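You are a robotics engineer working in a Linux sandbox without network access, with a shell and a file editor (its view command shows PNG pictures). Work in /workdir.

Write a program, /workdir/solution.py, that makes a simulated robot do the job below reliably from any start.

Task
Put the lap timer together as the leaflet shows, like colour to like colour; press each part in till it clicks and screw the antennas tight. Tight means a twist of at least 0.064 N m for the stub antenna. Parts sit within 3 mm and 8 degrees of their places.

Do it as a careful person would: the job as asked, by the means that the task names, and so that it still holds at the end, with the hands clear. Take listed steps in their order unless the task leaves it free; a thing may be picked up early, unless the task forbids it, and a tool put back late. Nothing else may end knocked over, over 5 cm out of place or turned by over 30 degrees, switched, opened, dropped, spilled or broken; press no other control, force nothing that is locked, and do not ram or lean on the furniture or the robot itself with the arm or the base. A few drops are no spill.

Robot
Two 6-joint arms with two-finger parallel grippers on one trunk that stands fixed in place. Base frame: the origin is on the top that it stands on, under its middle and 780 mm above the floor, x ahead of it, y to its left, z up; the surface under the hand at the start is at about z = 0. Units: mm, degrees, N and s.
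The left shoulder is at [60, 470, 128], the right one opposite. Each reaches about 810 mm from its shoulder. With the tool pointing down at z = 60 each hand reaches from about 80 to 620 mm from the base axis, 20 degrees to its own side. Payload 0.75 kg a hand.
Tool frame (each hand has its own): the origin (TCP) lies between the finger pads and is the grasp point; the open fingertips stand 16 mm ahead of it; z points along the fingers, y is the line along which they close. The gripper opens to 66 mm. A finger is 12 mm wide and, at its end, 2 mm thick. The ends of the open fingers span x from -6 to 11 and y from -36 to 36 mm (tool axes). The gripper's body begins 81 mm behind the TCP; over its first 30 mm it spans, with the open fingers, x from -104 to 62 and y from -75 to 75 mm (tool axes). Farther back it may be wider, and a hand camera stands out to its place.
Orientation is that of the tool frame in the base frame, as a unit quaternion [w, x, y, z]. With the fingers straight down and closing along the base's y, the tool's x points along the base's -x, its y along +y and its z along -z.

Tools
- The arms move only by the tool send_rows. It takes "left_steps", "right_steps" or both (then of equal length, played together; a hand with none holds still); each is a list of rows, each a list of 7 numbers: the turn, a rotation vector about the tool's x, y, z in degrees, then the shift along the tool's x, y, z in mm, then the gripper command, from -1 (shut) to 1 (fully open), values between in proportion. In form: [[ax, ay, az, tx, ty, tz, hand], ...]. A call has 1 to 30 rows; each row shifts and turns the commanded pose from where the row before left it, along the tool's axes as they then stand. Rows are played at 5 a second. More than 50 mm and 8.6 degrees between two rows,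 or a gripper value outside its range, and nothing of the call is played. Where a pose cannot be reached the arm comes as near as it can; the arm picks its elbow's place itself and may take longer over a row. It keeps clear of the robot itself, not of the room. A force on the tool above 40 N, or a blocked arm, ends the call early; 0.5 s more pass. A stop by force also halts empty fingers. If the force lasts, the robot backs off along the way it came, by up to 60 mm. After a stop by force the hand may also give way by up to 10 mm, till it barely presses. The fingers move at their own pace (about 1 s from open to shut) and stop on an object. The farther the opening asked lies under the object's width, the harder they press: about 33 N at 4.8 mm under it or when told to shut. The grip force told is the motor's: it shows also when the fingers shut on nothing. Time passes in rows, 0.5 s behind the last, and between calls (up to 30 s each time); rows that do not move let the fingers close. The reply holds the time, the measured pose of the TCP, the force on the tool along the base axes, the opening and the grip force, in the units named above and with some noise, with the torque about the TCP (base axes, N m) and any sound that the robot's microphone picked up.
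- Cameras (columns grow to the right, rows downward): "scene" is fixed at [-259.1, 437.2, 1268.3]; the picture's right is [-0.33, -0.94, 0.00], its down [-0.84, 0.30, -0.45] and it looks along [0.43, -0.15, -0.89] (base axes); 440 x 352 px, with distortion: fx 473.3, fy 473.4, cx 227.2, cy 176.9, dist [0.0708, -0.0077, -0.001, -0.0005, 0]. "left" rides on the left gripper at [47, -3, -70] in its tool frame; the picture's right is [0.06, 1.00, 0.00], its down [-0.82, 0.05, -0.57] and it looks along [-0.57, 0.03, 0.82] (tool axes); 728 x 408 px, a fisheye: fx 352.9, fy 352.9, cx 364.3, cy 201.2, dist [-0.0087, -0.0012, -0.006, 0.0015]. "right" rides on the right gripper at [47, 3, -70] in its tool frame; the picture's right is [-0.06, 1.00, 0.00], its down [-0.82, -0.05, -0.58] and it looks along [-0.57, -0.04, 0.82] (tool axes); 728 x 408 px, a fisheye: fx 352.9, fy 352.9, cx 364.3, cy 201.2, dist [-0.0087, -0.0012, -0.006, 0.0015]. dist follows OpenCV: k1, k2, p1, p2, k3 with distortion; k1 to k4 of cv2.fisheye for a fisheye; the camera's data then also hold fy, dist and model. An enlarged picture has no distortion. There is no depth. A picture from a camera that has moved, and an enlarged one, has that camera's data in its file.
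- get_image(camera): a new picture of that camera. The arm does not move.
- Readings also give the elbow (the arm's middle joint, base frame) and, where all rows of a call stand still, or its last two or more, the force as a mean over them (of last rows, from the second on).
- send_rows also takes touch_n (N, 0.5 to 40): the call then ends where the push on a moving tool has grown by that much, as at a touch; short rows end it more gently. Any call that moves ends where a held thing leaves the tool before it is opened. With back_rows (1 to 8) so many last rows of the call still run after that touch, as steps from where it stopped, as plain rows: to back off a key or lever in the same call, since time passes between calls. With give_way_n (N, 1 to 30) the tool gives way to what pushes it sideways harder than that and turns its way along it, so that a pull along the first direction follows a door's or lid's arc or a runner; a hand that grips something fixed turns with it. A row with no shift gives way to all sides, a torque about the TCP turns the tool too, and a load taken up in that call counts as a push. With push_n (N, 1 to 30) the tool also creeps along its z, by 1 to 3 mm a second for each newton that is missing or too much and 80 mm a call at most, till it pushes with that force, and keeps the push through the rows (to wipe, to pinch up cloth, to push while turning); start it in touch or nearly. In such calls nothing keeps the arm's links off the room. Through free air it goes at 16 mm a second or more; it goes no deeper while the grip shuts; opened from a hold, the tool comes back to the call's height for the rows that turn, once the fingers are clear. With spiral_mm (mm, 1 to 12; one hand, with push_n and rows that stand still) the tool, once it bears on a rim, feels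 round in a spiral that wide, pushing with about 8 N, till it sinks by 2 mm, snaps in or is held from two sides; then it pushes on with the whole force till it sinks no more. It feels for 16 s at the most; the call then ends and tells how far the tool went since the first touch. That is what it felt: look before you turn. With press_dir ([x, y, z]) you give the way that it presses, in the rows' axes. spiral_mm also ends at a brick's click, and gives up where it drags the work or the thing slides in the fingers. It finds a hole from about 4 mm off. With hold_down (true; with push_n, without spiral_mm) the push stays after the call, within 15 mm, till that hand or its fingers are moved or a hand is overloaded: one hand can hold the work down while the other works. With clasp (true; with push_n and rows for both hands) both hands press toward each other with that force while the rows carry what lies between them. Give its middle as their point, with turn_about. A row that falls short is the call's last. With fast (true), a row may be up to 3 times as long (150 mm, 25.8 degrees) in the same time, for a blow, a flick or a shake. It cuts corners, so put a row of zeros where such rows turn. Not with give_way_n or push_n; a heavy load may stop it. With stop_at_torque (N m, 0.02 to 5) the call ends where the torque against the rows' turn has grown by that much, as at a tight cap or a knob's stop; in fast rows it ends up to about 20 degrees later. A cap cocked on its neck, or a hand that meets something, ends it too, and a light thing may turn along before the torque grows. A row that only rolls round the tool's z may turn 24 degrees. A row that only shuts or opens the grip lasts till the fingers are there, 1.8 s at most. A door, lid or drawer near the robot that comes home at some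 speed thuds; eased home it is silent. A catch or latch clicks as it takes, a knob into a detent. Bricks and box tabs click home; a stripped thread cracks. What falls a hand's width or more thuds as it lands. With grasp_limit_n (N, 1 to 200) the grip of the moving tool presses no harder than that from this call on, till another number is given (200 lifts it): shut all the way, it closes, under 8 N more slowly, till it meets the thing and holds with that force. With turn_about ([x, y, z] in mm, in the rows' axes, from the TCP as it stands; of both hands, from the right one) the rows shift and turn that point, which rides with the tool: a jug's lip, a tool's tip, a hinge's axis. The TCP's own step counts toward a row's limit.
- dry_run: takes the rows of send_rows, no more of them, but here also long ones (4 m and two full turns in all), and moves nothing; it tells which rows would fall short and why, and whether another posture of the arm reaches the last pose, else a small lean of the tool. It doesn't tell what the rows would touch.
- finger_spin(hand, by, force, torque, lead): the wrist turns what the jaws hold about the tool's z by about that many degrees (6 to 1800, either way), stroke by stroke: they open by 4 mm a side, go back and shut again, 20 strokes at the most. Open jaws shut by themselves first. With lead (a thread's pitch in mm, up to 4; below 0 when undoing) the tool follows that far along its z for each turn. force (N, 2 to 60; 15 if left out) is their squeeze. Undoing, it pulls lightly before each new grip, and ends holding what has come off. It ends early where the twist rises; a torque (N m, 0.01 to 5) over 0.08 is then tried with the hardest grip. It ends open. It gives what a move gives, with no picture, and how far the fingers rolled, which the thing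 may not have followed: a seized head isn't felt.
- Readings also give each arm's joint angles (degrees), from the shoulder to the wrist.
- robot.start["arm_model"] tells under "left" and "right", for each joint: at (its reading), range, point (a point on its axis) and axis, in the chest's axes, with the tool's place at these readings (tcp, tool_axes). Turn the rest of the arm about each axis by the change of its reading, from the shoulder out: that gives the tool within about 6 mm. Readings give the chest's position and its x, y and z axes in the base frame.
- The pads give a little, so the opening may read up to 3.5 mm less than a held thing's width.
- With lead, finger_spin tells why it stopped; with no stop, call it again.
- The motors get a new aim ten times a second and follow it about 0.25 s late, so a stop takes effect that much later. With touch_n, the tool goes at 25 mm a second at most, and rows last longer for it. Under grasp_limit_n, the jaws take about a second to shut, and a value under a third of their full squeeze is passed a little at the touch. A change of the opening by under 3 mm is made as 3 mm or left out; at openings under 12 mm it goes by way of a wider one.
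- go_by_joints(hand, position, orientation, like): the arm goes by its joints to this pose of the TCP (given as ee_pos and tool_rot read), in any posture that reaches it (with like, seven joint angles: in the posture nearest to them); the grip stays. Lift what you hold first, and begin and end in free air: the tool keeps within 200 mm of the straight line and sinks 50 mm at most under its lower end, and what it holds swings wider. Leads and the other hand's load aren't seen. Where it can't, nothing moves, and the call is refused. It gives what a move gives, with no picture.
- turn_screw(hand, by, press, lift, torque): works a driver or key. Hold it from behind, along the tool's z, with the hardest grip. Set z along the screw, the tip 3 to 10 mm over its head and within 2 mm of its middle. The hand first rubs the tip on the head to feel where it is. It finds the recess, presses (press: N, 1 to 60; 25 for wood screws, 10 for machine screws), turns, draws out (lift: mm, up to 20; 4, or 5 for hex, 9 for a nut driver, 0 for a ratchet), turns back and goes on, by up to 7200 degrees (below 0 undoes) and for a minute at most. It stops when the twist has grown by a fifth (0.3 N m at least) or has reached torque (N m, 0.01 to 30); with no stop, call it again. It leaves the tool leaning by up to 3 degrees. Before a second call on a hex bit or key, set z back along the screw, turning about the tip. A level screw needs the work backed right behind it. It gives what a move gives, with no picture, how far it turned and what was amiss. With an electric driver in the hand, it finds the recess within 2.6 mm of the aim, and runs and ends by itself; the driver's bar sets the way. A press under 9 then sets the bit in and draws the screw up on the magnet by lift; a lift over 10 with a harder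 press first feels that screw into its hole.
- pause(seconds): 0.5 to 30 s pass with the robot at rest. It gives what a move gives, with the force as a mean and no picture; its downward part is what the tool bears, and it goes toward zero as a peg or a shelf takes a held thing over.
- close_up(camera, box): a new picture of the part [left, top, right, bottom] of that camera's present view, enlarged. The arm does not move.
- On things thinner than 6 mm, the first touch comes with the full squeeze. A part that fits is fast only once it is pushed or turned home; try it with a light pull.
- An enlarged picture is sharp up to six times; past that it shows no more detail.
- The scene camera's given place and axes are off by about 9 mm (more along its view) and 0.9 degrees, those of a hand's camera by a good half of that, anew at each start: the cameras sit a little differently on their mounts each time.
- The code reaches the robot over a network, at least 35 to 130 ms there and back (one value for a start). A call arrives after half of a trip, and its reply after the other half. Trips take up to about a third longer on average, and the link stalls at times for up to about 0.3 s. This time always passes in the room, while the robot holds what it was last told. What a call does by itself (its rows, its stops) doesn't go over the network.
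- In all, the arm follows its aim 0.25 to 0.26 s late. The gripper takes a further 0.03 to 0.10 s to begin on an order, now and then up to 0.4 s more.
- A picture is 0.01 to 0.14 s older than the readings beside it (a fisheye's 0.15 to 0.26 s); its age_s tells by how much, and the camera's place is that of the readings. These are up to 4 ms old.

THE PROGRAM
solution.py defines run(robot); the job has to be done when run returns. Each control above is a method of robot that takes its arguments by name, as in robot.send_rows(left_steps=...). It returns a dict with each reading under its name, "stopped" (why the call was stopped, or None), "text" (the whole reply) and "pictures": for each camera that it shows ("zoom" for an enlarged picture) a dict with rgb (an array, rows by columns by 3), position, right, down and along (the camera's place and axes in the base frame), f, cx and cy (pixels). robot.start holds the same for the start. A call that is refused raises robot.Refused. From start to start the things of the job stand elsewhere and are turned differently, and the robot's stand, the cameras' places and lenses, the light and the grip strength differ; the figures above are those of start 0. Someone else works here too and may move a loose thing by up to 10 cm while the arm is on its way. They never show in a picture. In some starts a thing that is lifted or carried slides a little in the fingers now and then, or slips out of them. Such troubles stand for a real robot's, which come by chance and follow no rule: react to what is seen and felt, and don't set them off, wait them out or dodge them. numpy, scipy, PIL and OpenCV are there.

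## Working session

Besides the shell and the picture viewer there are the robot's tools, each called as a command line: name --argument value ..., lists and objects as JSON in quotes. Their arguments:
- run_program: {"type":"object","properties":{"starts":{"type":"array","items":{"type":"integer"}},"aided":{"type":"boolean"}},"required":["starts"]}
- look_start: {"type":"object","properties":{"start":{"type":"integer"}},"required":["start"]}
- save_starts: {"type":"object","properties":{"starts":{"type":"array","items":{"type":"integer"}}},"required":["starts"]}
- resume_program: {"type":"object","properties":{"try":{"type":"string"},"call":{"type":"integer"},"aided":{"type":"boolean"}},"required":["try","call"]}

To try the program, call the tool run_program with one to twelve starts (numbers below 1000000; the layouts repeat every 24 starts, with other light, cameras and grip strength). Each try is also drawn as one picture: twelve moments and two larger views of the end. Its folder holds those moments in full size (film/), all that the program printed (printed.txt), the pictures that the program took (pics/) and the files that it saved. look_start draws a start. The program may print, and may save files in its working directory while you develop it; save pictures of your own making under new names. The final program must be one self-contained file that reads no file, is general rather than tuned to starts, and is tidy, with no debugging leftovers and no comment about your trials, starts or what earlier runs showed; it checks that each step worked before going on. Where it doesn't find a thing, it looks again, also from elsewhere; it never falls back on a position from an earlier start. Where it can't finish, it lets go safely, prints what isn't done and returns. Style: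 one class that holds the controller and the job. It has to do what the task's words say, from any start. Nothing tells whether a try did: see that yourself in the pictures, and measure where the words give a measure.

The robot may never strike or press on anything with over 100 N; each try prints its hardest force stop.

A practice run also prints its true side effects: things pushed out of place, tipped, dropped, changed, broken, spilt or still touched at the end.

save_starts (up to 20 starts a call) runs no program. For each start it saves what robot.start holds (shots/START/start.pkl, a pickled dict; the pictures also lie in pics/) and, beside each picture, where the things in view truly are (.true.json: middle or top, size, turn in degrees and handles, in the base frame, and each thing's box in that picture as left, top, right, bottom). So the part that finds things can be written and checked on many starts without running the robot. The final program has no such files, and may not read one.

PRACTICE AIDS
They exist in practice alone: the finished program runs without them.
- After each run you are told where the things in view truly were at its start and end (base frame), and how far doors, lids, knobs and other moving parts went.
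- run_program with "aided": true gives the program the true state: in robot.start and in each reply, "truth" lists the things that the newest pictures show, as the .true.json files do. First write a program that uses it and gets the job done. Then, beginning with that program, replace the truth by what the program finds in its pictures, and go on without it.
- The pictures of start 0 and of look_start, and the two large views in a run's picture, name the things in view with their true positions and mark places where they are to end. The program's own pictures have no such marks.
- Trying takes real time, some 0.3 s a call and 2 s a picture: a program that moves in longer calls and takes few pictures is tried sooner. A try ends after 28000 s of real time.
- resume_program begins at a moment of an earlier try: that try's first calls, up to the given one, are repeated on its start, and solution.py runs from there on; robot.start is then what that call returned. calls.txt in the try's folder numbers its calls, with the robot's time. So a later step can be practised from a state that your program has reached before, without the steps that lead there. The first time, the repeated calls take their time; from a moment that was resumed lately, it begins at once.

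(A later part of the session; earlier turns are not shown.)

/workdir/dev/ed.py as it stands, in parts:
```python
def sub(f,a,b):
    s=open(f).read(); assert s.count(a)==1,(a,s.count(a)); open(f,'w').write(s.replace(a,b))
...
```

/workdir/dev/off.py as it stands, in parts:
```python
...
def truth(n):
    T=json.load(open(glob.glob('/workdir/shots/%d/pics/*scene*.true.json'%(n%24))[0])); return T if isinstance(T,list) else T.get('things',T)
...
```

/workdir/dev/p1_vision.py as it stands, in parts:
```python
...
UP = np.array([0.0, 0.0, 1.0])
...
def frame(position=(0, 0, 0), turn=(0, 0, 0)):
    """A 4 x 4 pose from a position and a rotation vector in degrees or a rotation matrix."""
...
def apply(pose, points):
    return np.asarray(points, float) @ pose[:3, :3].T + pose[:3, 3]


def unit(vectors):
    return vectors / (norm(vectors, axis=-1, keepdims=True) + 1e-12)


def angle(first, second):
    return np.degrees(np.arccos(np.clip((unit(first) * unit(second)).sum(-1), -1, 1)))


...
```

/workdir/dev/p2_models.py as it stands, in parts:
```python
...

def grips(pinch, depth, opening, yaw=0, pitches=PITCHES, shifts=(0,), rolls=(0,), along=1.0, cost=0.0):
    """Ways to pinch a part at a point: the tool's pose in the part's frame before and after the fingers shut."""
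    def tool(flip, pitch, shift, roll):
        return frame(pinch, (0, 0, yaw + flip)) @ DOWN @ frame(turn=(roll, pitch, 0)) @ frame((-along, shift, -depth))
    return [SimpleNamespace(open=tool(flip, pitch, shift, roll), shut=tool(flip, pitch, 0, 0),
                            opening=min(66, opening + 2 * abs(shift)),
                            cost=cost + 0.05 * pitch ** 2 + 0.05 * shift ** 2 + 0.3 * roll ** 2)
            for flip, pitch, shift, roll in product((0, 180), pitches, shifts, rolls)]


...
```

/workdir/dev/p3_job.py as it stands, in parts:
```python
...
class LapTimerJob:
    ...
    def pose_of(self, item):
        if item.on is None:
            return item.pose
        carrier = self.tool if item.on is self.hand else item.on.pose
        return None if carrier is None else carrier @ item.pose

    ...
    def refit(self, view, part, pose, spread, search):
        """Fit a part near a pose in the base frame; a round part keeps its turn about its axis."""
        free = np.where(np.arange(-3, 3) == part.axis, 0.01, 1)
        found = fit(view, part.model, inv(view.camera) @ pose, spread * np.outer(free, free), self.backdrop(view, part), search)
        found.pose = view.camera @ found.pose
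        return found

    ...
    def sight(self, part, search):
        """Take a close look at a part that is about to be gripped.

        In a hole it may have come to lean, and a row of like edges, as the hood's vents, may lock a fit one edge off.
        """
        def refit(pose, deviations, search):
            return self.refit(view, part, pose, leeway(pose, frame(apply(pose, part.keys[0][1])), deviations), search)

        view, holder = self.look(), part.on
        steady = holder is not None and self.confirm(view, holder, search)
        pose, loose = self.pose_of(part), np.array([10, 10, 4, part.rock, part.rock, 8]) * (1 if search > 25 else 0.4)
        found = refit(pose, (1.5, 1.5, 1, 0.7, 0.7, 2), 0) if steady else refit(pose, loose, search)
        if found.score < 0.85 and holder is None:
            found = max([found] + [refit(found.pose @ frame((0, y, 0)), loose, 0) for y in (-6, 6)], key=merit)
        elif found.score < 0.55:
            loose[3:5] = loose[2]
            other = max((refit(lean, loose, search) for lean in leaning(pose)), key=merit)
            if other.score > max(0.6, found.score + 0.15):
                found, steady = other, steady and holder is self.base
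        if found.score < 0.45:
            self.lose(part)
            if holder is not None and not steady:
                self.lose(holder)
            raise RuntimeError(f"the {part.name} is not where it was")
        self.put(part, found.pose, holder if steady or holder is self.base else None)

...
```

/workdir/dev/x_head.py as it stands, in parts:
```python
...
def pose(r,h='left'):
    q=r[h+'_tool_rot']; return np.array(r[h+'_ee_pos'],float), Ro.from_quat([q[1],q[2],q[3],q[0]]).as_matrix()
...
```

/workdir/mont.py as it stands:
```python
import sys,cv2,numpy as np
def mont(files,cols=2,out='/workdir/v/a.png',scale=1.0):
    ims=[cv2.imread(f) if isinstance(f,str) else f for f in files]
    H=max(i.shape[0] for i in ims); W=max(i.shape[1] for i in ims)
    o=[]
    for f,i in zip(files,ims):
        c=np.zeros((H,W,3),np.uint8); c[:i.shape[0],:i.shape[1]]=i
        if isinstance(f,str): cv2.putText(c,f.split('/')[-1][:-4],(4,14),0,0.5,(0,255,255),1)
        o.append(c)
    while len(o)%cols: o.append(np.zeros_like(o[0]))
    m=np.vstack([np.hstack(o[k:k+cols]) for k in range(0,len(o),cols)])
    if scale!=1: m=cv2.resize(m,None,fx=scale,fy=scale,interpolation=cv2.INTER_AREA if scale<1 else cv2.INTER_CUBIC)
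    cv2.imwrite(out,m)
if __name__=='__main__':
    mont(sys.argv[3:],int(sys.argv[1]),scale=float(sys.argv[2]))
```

```bash
cd /workdir/dev && cat dbg.py x2.py x4.py b.sh ed.py off.py pecks.py l.sh brief.sh
```

```text
import pickle,time as _time,traceback
np.set_printoptions(precision=1,suppress=True,linewidth=200)
_KNOWN=('time','left_mean','hardest','stops so','left_ee','left_tool','left_force','left_torque','left_width','left_grip','left_joint ','left_elbow','right','chest','left joints allow')
_out=open('dbg.txt','w',buffering=1)
def say(*a): print(*a,file=_out)
_wall={}; _t0=_time.time(); _fit=fit; _last=[None]; _all=[]
def fit(*a,**k):
    _last[0]=_fit(*a,**k); _all.append(_last[0]); return _last[0]
class Spy:
    def __init__(s,r): s.r=r; s.start=r.start; s.Refused=r.Refused; s.n=0; s.pic=None
    def __getattr__(s,k):
        def f(**kw):
            s.n+=1; t=_time.time(); o=getattr(s.r,k)(**kw); _wall[k]=_wall.get(k,0)+_time.time()-t
            if k=='close_up': s.pic=o['pictures']['zoom']
            elif k not in('dry_run','get_image'):
                e=[l for l in o['text'].split('\n') if not l.startswith(_KNOWN)]
                if e: say('   ! call',s.n,str(e).replace('; the commanded pose is now the measured one','').replace('the left tool went since the first touch','went').replace(' (left hand)','').replace("the force on the tool changed by as much as was asked; the commanded pose now lies on the row's line, as far along as the tool got",'touch').replace('it sank and bears again, or is held from two sides','sank'))
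            return o
        return f
class D(LapTimerJob):
    def __init__(s,robot,run=None,call=0):
        import os
        s.log=[]; s.touch=False; spy=Spy(robot)
        if run:
            p='/workdir/runs/'+run+'/start.pkl'
            spy.start=pickle.load(open(p if os.path.exists(p) else '/workdir/shots/%s/start.pkl'%run.split('start')[1],'rb'))
        pickle.dump(dict(spy.start),open('start.pkl','wb'))
        super().__init__(spy)
        if run: s.take_readings(robot.start); s.resume(run,call)
    def state(s,t=''):
        r=s.reply; say('  ',t,'#%d'%s.robot.n,'t',r['time'],'tool',twist(s.tool@DOWN),'F',r.get('left_mean force',r['left_force']),'T',r['left_torque'],'w',r['left_width'],'elb',r['left_elbow'][1])
    def look(s,box=NEAR):
        v=super().look(box); p=dict(s.robot.pic); p['rgb']=cv2.imencode('.jpg',p['rgb'][...,::-1],[1,97])[1]
        s.log.append(dict(pic=p,hold=s.hold,call=s.robot.n,read=s.read,lean=s.lean,rise=s.rise,mount=s.mount,gain=s.gain,width=s.width,q=s.reply['left_joint angles'],
            things=[(t.name,s.pose_of(t),'hand' if t.on is s.hand else t.on and t.on.name) for t in [s.base,s.rack,*s.parts,*s.room]]))
        return v
    def calibrate_mount(s):
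        m=s.mount; o=super().calibrate_mount(); say('mount %.2f'%_last[0].score,twist(s.mount@inv(m))); return o
    def locate(s,v,h,*a,**k):
        del _all[:]; o=super().locate(v,h,*a,**k); say('    p%d'%(len(s.log)-1),h.name,'%.2f %d'%(o,_last[0].count),twist(h.pose)[[0,1,5]],'lean',s.lean[:2],'rise %.1f'%s.rise,'' if len(_all)==1 else 'multi %.2f'%_all[0].score,'' if o>0.4 else 'FAILED'); return o
    def seek(s,v,i):
        t=_time.time(); o=super().seek(v,i); say('    p%d seek'%(len(s.log)-1),i.name,'%.2f'%o[0],None if o[1] is None else twist(o[1]),'%.0fs'%(_time.time()-t)); return o
    def sight(s,p,*a):
        s.rf=[]
        try: super().sight(p,*a)
        finally: say('    p%d sight'%(len(s.log)-1),' '.join('%.2f/%d'%(f.score,f.count) for f in s.rf[:1]+sorted(s.rf[1:],key=lambda f:-f.score)[:1]),None if p.pose is None else twist(p.pose))
    rf=[]
    def refit(s,*a):
        f=super().refit(*a); s.rf.append(f); return f
    def check_hold(s,v):
        h=s.hold; del _all[:]; o=super().check_hold(v); s.hs='%.2f %.2f/%d'%(_all[0].score,max(f.score for f in _all),len(_all))+(' SLID'+str(twist(inv(PINCH)@s.hold@inv(h)@PINCH)) if s.hold is not h else '')
        if not o: say('       held',s.hs,'FAILED')
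        return o
    def check_seat(s,p):
        o=super().check_seat(p); say('    seat %.2f %d'%(_last[0].score,_last[0].count),twist(p.pose),'off %.1f'%o); return o
    def stroke(s,*a):
        o=super().stroke(*a); say('    stroke',a[1:],'%.0f'%o[0],o[1],'w',s.sw,'T',s.st,twist(s.tool@DOWN)[:5]); return o
    def roll(s,*a,**k):
        o=super().roll(*a,**k); s.st=s.reply['left_torque']; s.sw=s.width; return o
    def move(s,g,*a,**k):
        if k.get('touching') and not s.touch: say('      peck from',(inv(s.mouth())@s.pose_of(s.held))[:3,3],'#%d'%s.robot.n)
        s.touch=k.get('touching')
        r0,q0,sl,J=s.read,s.reply['left_joint angles'],s.slack.copy(),s.jacobian(); s.sent=[]
        super().move(g,*a,**k); s.moves.append(dict(call=s.robot.n,r0=r0,r1=s.read,q0=q0,q1=s.reply['left_joint angles'],slack=sl,J=J,goal=s.within_reach(s.levelled(g,-1)),touch=bool(s.touch),F=s.reply['left_force'],held=s.held and s.held.name)); s.forces.append((s.reply['left_force'][2],bool(s.touch),s.robot.n))
        if s.bears() and not s.touch: say('      BEARS',s.reply['left_force'],'#%d'%s.robot.n)
    forces=[]; moves=[]
    def reach_round(s,p,g):
        try: super().reach_round(p,g)
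        finally:
            if p.pose is not None: say('    reached',twist(inv(s.tool)@s.pose_of(p)@g)[:3])
    def press_home(s,p):
        say('PRESS HOME'); super().press_home(p)
    def set_down(s):
        say('SET DOWN'); super().set_down()
    def gauge(s,*a,**k):
        o=super().gauge(*a,**k); h=s.held; say('       held',s.hs,twist(DOWN@h.pose),'miss',(inv(s.mouth())@s.pose_of(h))[:3,3],'h %.1f'%o[1]); return o
    def choose_grip(s,p,*a,**k):
        t=_time.time(); g=super().choose_grip(p,*a,**k); say('   grip cost %.0f'%g.cost,'SHOVE %d'%g.shove[1,3] if not g.opening else 'DETOUR' if g.detour else '','tool',twist(s.pose_of(p)@g.open@DOWN),'open',g.opening,'%.1fs'%(_time.time()-t)); return g
    def travel(s,g,*a,**k):
        t=_time.time(); o=super().travel(g,*a,**k); s.state('travelled %.0fs'%(_time.time()-t)); return o
    def set_grip(s,w,force=200):
        super().set_grip(w,force)
        if w==0 and force==200: s.state('grip'); 
    def push(s,*a,**k):
        s.state('before'); o=super().push(*a,**k); s.state('pushed'); return o
    def install(s,p):
        say('=====',p.name,'#%d'%s.robot.n,'p%d'%len(s.log))
        try: return super().install(p)
        except RuntimeError as e: say('TROUBLE',e); raise
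    def survey(s):
        super().survey(); say('room',[twist(t.pose)[[0,1,5]] for t in s.room[1:]])
    def truth(s,name):
        return [(t['centre'],t['yaw'],t['tilt'],t['foot_top_z']) for t in s.robot.get_image(camera='left').get('truth',[]) if name in t['name']]
    def go(s,f):
        try: f()
        except Exception: say(traceback.format_exc()); print(traceback.format_exc()[-150:])
        finally: pickle.dump(s.log,open('log.pkl','wb')); pickle.dump(s.moves,open('moves.pkl','wb')); say('FZ',np.percentile([f[0] for f in s.forces if not f[1]] or [0],(0,1,50,95,99,100))); say('WALL %.0f'%(_time.time()-_t0),{k:round(v) for k,v in _wall.items()},'cpu %.0f'%_time.process_time(),'calls',s.robot.n,'pics',len(s.log),'t',s.reply['time'])
    def resume(s,run,call):
        log=pickle.load(open('/workdir/runs/'+run+'/log.pkl','rb')); k=max(i for i,l in enumerate(log) if l['call']<=call); l=log[k]; n=log[min(k+1,len(log)-1)]
        s.robot.n=call; s.lean,s.rise,s.mount,s.gain,s.hold=n['lean'],n['rise'],l['mount'],l['gain'],n['hold']; s.levels=[(s.read,s.lean,s.rise)]
        s.room+=[wall(),leaflet()]; now=s.read; s.read=n['read']
        for it,(name,p,on) in zip([s.base,s.rack,*s.parts,*s.room],n['things']):
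            s.put(it,p,dict(hand=s.hand,base=s.base,rack=s.rack).get(on) if p is not None else None); it.done=on=='base' and not it.threaded; it.seen_close=p
        s.read=now; s.grip=-1.0 if s.held else s.width/33-1
def run(robot):
    j=D(robot); j.go(j.run)
def run(robot):
    j=D(robot,'026_start3',417)
    def f():
        for part in j.parts:
            if not part.done: j.install(part)
    j.go(f)
#!/bin/bash
cd /workdir/dev; cat p1_vision.py p2_models.py p3_job.py dbg.py $1 > ../solution.py; python3 -m py_compile ../solution.py && echo built
def sub(f,a,b):
    s=open(f).read(); assert s.count(a)==1,(a,s.count(a)); open(f,'w').write(s.replace(a,b))
def method(name,text,f='p3_job.py'):
    """replace a whole method (or function when text is not indented)"""
    import re
    s=open(f).read(); ind='    ' if text.startswith('    ') or not text else ''
    m=re.search(r'^'+ind+r'def '+name+r'\(.*?(?=\n\n+'+ind+r'[^ \n]|\n\n\n|\Z)',s,re.S|re.M); assert m,name
    open(f,'w').write(s[:m.start()]+text.rstrip('\n')+s[m.end():] if text else s[:m.start()]+s[m.end()+2:])
"""offline harness: replays recorded survey pictures"""
import sys,pickle,json,glob,time
sys.path.insert(0,'/workdir')
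from mont import mont
exec(''.join(open('/workdir/dev/'+f).read() for f in('p1_vision.py','p2_models.py','p3_job.py')))
np.set_printoptions(precision=1,suppress=True,linewidth=170)
def truth(n):
    T=json.load(open(glob.glob('/workdir/shots/%d/pics/*scene*.true.json'%(n%24))[0])); return T if isinstance(T,list) else T.get('things',T)
def picture(l): return dict(rgb=l['rgb'],right=l['told'][:3,0],down=l['told'][:3,1],along=l['told'][:3,2],position=l['told'][:3,3],f=l['f'],cx=l['centre'][0],cy=l['centre'][1])
class Fake:
    def __init__(s,n,log): s.start=pickle.load(open('/workdir/shots/%d/start.pkl'%n,'rb')); s.log=log; s.queue=[]
    def close_up(s,camera,box): return dict(pictures=dict(zoom=picture(s.log[s.queue.pop(0)])))
def overlay(view,rgb,items,box=None,s=1,gain=1.3):
    x,y,w,h=box or (0,0,*view.size)
    im=cv2.resize(cv2.convertScaleAbs(rgb[y:y+h,x:x+w,::-1],alpha=gain),None,fx=s,fy=s,interpolation=cv2.INTER_CUBIC)
    for k,(M,p) in enumerate(items):
        m=outline(view,M,p,[t for i,t in enumerate(items) if i!=k])
        for q in (project(view,apply(p,m.points))-(x,y)+0.5)*s-0.5: cv2.circle(im,(int(q[0]*8),int(q[1]*8)),6,(255,255,0),-1,cv2.LINE_AA,3)
    return im
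_logs={}
def getlog(run):
    if run not in _logs: _logs[run]=pickle.load(open(glob.glob('/workdir/runs/'+run+'*/log.pkl')[0],'rb'))
    return _logs[run]
def restore(run,i,state=None):
    """job, view, rgb as they were at look i (things as believed at look `state`)"""
    log=getlog(run); l=log[i]; j=LapTimerJob(Fake(0,[]))
    j.read,j.lean,j.rise,j.mount,j.gain,j.width=l['read'],l['lean'],l['rise'],l['mount'],l['gain'],l['width']
    j.hold=l.get('hold'); j.levels=[(j.read,j.lean,j.rise)]; j.reply=dict(j.reply); j.reply['left_joint angles']=l['q']
    T=log[i if state is None else state]['things']; items=[j.base,j.rack,*j.parts,*j.room]
    if len(T)>len(items): j.room+=[wall(),leaflet()]; items=[j.base,j.rack,*j.parts,*j.room]
    for it,(n,p,on) in zip(items,T):
        on=dict(hand=j.hand,base=j.base,rack=j.rack).get(on)
        j.put(it,p,on if p is not None else None); it.seen_close=p
    rgb=np.ascontiguousarray(cv2.imdecode(l['pic']['rgb'],1)[...,::-1]); v=make_view(dict(l['pic'],rgb=rgb),j.gain)
    v.camera,v.fingers=j.tool@j.mount,shape(finger_solids(j.width)); return j,v,rgb
def draw(j,v,rgb,items,box=None,s=1,gain=1.3,label=''):
    x,y,w,h=box or (0,0,*v.size)
    im=cv2.resize(cv2.convertScaleAbs(rgb[y:y+h,x:x+w,::-1],alpha=gain),None,fx=s,fy=s,interpolation=cv2.INTER_CUBIC if s>=1 else cv2.INTER_AREA)
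    for it in items:
        p=inv(v.camera)@j.pose_of(it); m=outline(v,j.whole(it),p,j.backdrop(v,it)); px=project(v,apply(p,m.points))
        if not len(px): continue
        o,st=match(v,m,px,2)
        for q,good in zip((px-(x,y)+0.5)*s-0.5,(st>0.5)&(abs(o)<1.5)): cv2.circle(im,(int(q[0]*8),int(q[1]*8)),6,(255,255,0) if good else (255,0,255),-1,cv2.LINE_AA,3)
    cv2.putText(im,label,(3,14),0,0.5,(0,255,255),1); return im
def sheet(ims,c=2):
    H=max(i.shape[0] for i in ims); W=max(i.shape[1] for i in ims); c=min(c,len(ims)); ims=list(ims)
    while len(ims)%c: ims.append(ims[0]*0)
    ims=[np.pad(i,((0,H-i.shape[0]),(0,W-i.shape[1]),(0,0))) for i in ims]
    cv2.imwrite('/workdir/v/a.png',np.vstack([np.hstack(ims[k:k+c]) for k in range(0,len(ims),c)]))
def after(run,i,items=None,**k):
    """picture i with the outlines as they were believed after it had been used"""
    j,v,rgb=restore(run,i); j2,_,_=restore(run,i+1)
    j.lean,j.rise=j2.lean,j2.rise; j.base.pose=j2.base.pose; j.rack.pose=j2.rack.pose; v.camera=j.tool@j.mount
    if j2.held and j.held: j.held.pose=j2.held.pose
    return draw(j,v,rgb,items(j) if items else [j.base]+([j.held] if j.held else []),label='p%d'%i,**k)
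import sys,glob,re
for f in sorted(sum((glob.glob('/workdir/runs/%s*/dbg.txt'%a) for a in sys.argv[1:]),[])):
    out=[];name=None;tr=[]
    for l in open(f):
        if l.startswith('====='):
            n=l.split('#')[0][6:].strip()
            if n!=name or (not trouble and not detour): out.append([n,0,0])
            name=n; trouble=False; detour=False
        if 'peck from' in l: out[-1][1]+=1
        if 'TROUBLE' in l: trouble=True; out[-1][2]+=1; tr.append(l.strip()[12:])
        if 'DETOUR' in l or 'SHOVE' in l: detour=True
        if l.startswith('WALL'): w=l.split()
    print(f.split('/')[-2],' '.join('%s%d%s'%(n[0],p,'!'*t) for n,p,t in out),'t',w[-1])
#!/bin/bash
grep -v '^  File\|^ *[a-z~]*\^\|~~\|^Traceback\|^    \(try\|return\|self\|raise\|if \|o=\|t=\|say\|turn\)' /workdir/runs/$1*/dbg.txt | tr -s ' ' | sed 's/\[ /[/g; s/ \]/]/g' | cut -c1-${2:-170}
#!/bin/bash
# brief.sh DIR: one line per part
awk '/^=====/{printf "\n%s %s %s %s:",$2,$3,$4,$5} /peck from/{gsub(/.*from/,""); gsub(/#.*/,""); gsub(/ +/," "); printf " P%s",$0; pk=1; next} pk&&/held/{h=$2; gsub(/.*miss/,""); gsub(/ +/," "); printf "->%s(%s)",$0,h; pk=0} /SLID/{printf " SLID"} /snap/{printf " snap"} /FAILED/{printf " F"} /    seat/{gsub(/ +/," "); printf "%s",$0} /TROUBLE/{printf " %s",$0} /stroke/{n=$0; sub(/.*\) /,"",n); sub(/ w .*/,"",n); sub(/ False/,"",n); sub(/ True/,"T",n); printf " %s",n} /SET DOWN/{printf " SETDOWN"} /Traceback/{printf " CRASH"} /limit|blocked|leant|left the tool|slip|thud|crack/{printf " [%s]",substr($0,4,90)}' $1/dbg.txt; echo
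```

```bash
cd /workdir/dev && cat > t30.py <<'E'
from off import *
for n in range(24):
    for t in truth(n):
        if 'beeper' in t['name'] or 'buzzer' in t['name']: print(n,t['name'],t['centre'],t.get('tilt'),t.get('yaw'),t.get('foot_top_z'))
E
python3 t30.py
```

```text
0 round beeper [148.0, -3.0, 11.0] 0 21.0 [0.0, 22.0]
1 round beeper [158.0, -29.0, 11.0] 0 -13.0 [0.0, 22.0]
2 round beeper [228.0, 28.0, 16.0] 0 -96.0 [5.0, 27.0]
3 round beeper [173.0, 225.0, 11.0] 0 -142.0 [0.0, 22.0]
4 round beeper [96.0, 246.0, 11.0] 0 -158.0 [0.0, 22.0]
5 round beeper [222.0, 279.0, 11.0] 0 138.0 [0.0, 22.0]
6 round beeper [249.0, 186.0, 11.0] 90 -178.0 [-3.0, 25.0]
7 round beeper [422.0, 69.0, 11.0] 0 -178.0 [0.0, 22.0]
8 round beeper [240.0, 15.0, 16.0] 0 -90.0 [5.0, 27.0]
9 round beeper [165.0, 247.0, 11.0] 0 121.0 [0.0, 22.0]
10 round beeper [155.0, 71.0, 11.0] 0 -9.0 [0.0, 22.0]
11 round beeper [170.0, 61.0, 11.0] 90 -95.0 [-2.0, 24.0]
12 round beeper [493.0, 49.0, 11.0] 0 167.0 [0.0, 22.0]
13 round beeper [150.0, -13.0, 11.0] 0 143.0 [0.0, 22.0]
14 round beeper [147.0, 84.0, 11.0] 0 4.0 [0.0, 22.0]
15 round beeper [411.0, 256.0, 11.0] 0 37.0 [0.0, 22.0]
16 round beeper [501.0, 73.0, 11.0] 0 114.0 [0.0, 22.0]
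17 round beeper [240.0, 15.0, 16.0] 0 -90.0 [5.0, 27.0]
18 round beeper [410.0, 228.0, 11.0] 0 167.0 [0.0, 22.0]
19 round beeper [470.0, 43.0, 11.0] 0 -174.0 [0.0, 22.0]
20 round beeper [526.0, 30.0, 11.0] 0 121.0 [0.0, 22.0]
21 round beeper [154.0, 234.0, 11.0] 0 70.0 [0.0, 22.0]
22 round beeper [564.0, 86.0, 11.0] 0 -19.0 [0.0, 22.0]
23 round beeper [201.0, 23.0, 16.0] 0 -86.0 [5.0, 27.0]
```

```bash
cd /workdir/dev && cat > e.py <<'E'
from ed import *
sub('p2_models.py','''def grips(pinch''','''def rested(part, pose):
    """The pose of a part; where it cannot rock, a tilt near that of one of its rests is taken to be just that."""
    tilt = angle(pose[:3, 2], UP)
    change = min((angle(rest[:3, 2], UP) - tilt for rest, _ in part.rests), key=abs)
    if part.rock > 1 or abs(change) > 8:
        return pose
    middle = apply(pose, part.keys[0][1])
    return frame(middle, change * unit(np.cross(UP, pose[:3, 2]))) @ frame(-middle) @ pose


def grips(pinch''')
sub('p3_job.py','''                pose = view.camera @ found.pose
                score = found.score * min''','''                pose = rested(item, view.camera @ found.pose)
                score = found.score * min''')
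sub('p3_job.py','''        pose, loose = self.pose_of(part), np.array([10, 10, 4, part.rock, part.rock, 8]) * (1 if search > 25 else 0.4)
''','''        pose = rested(part, self.pose_of(part))
        loose = np.array([10, 10, 4, part.rock, part.rock, 8]) * (1 if search > 25 else 0.4)
''')
E
python3 e.py && ./b.sh x2.py
```

```text
built
```

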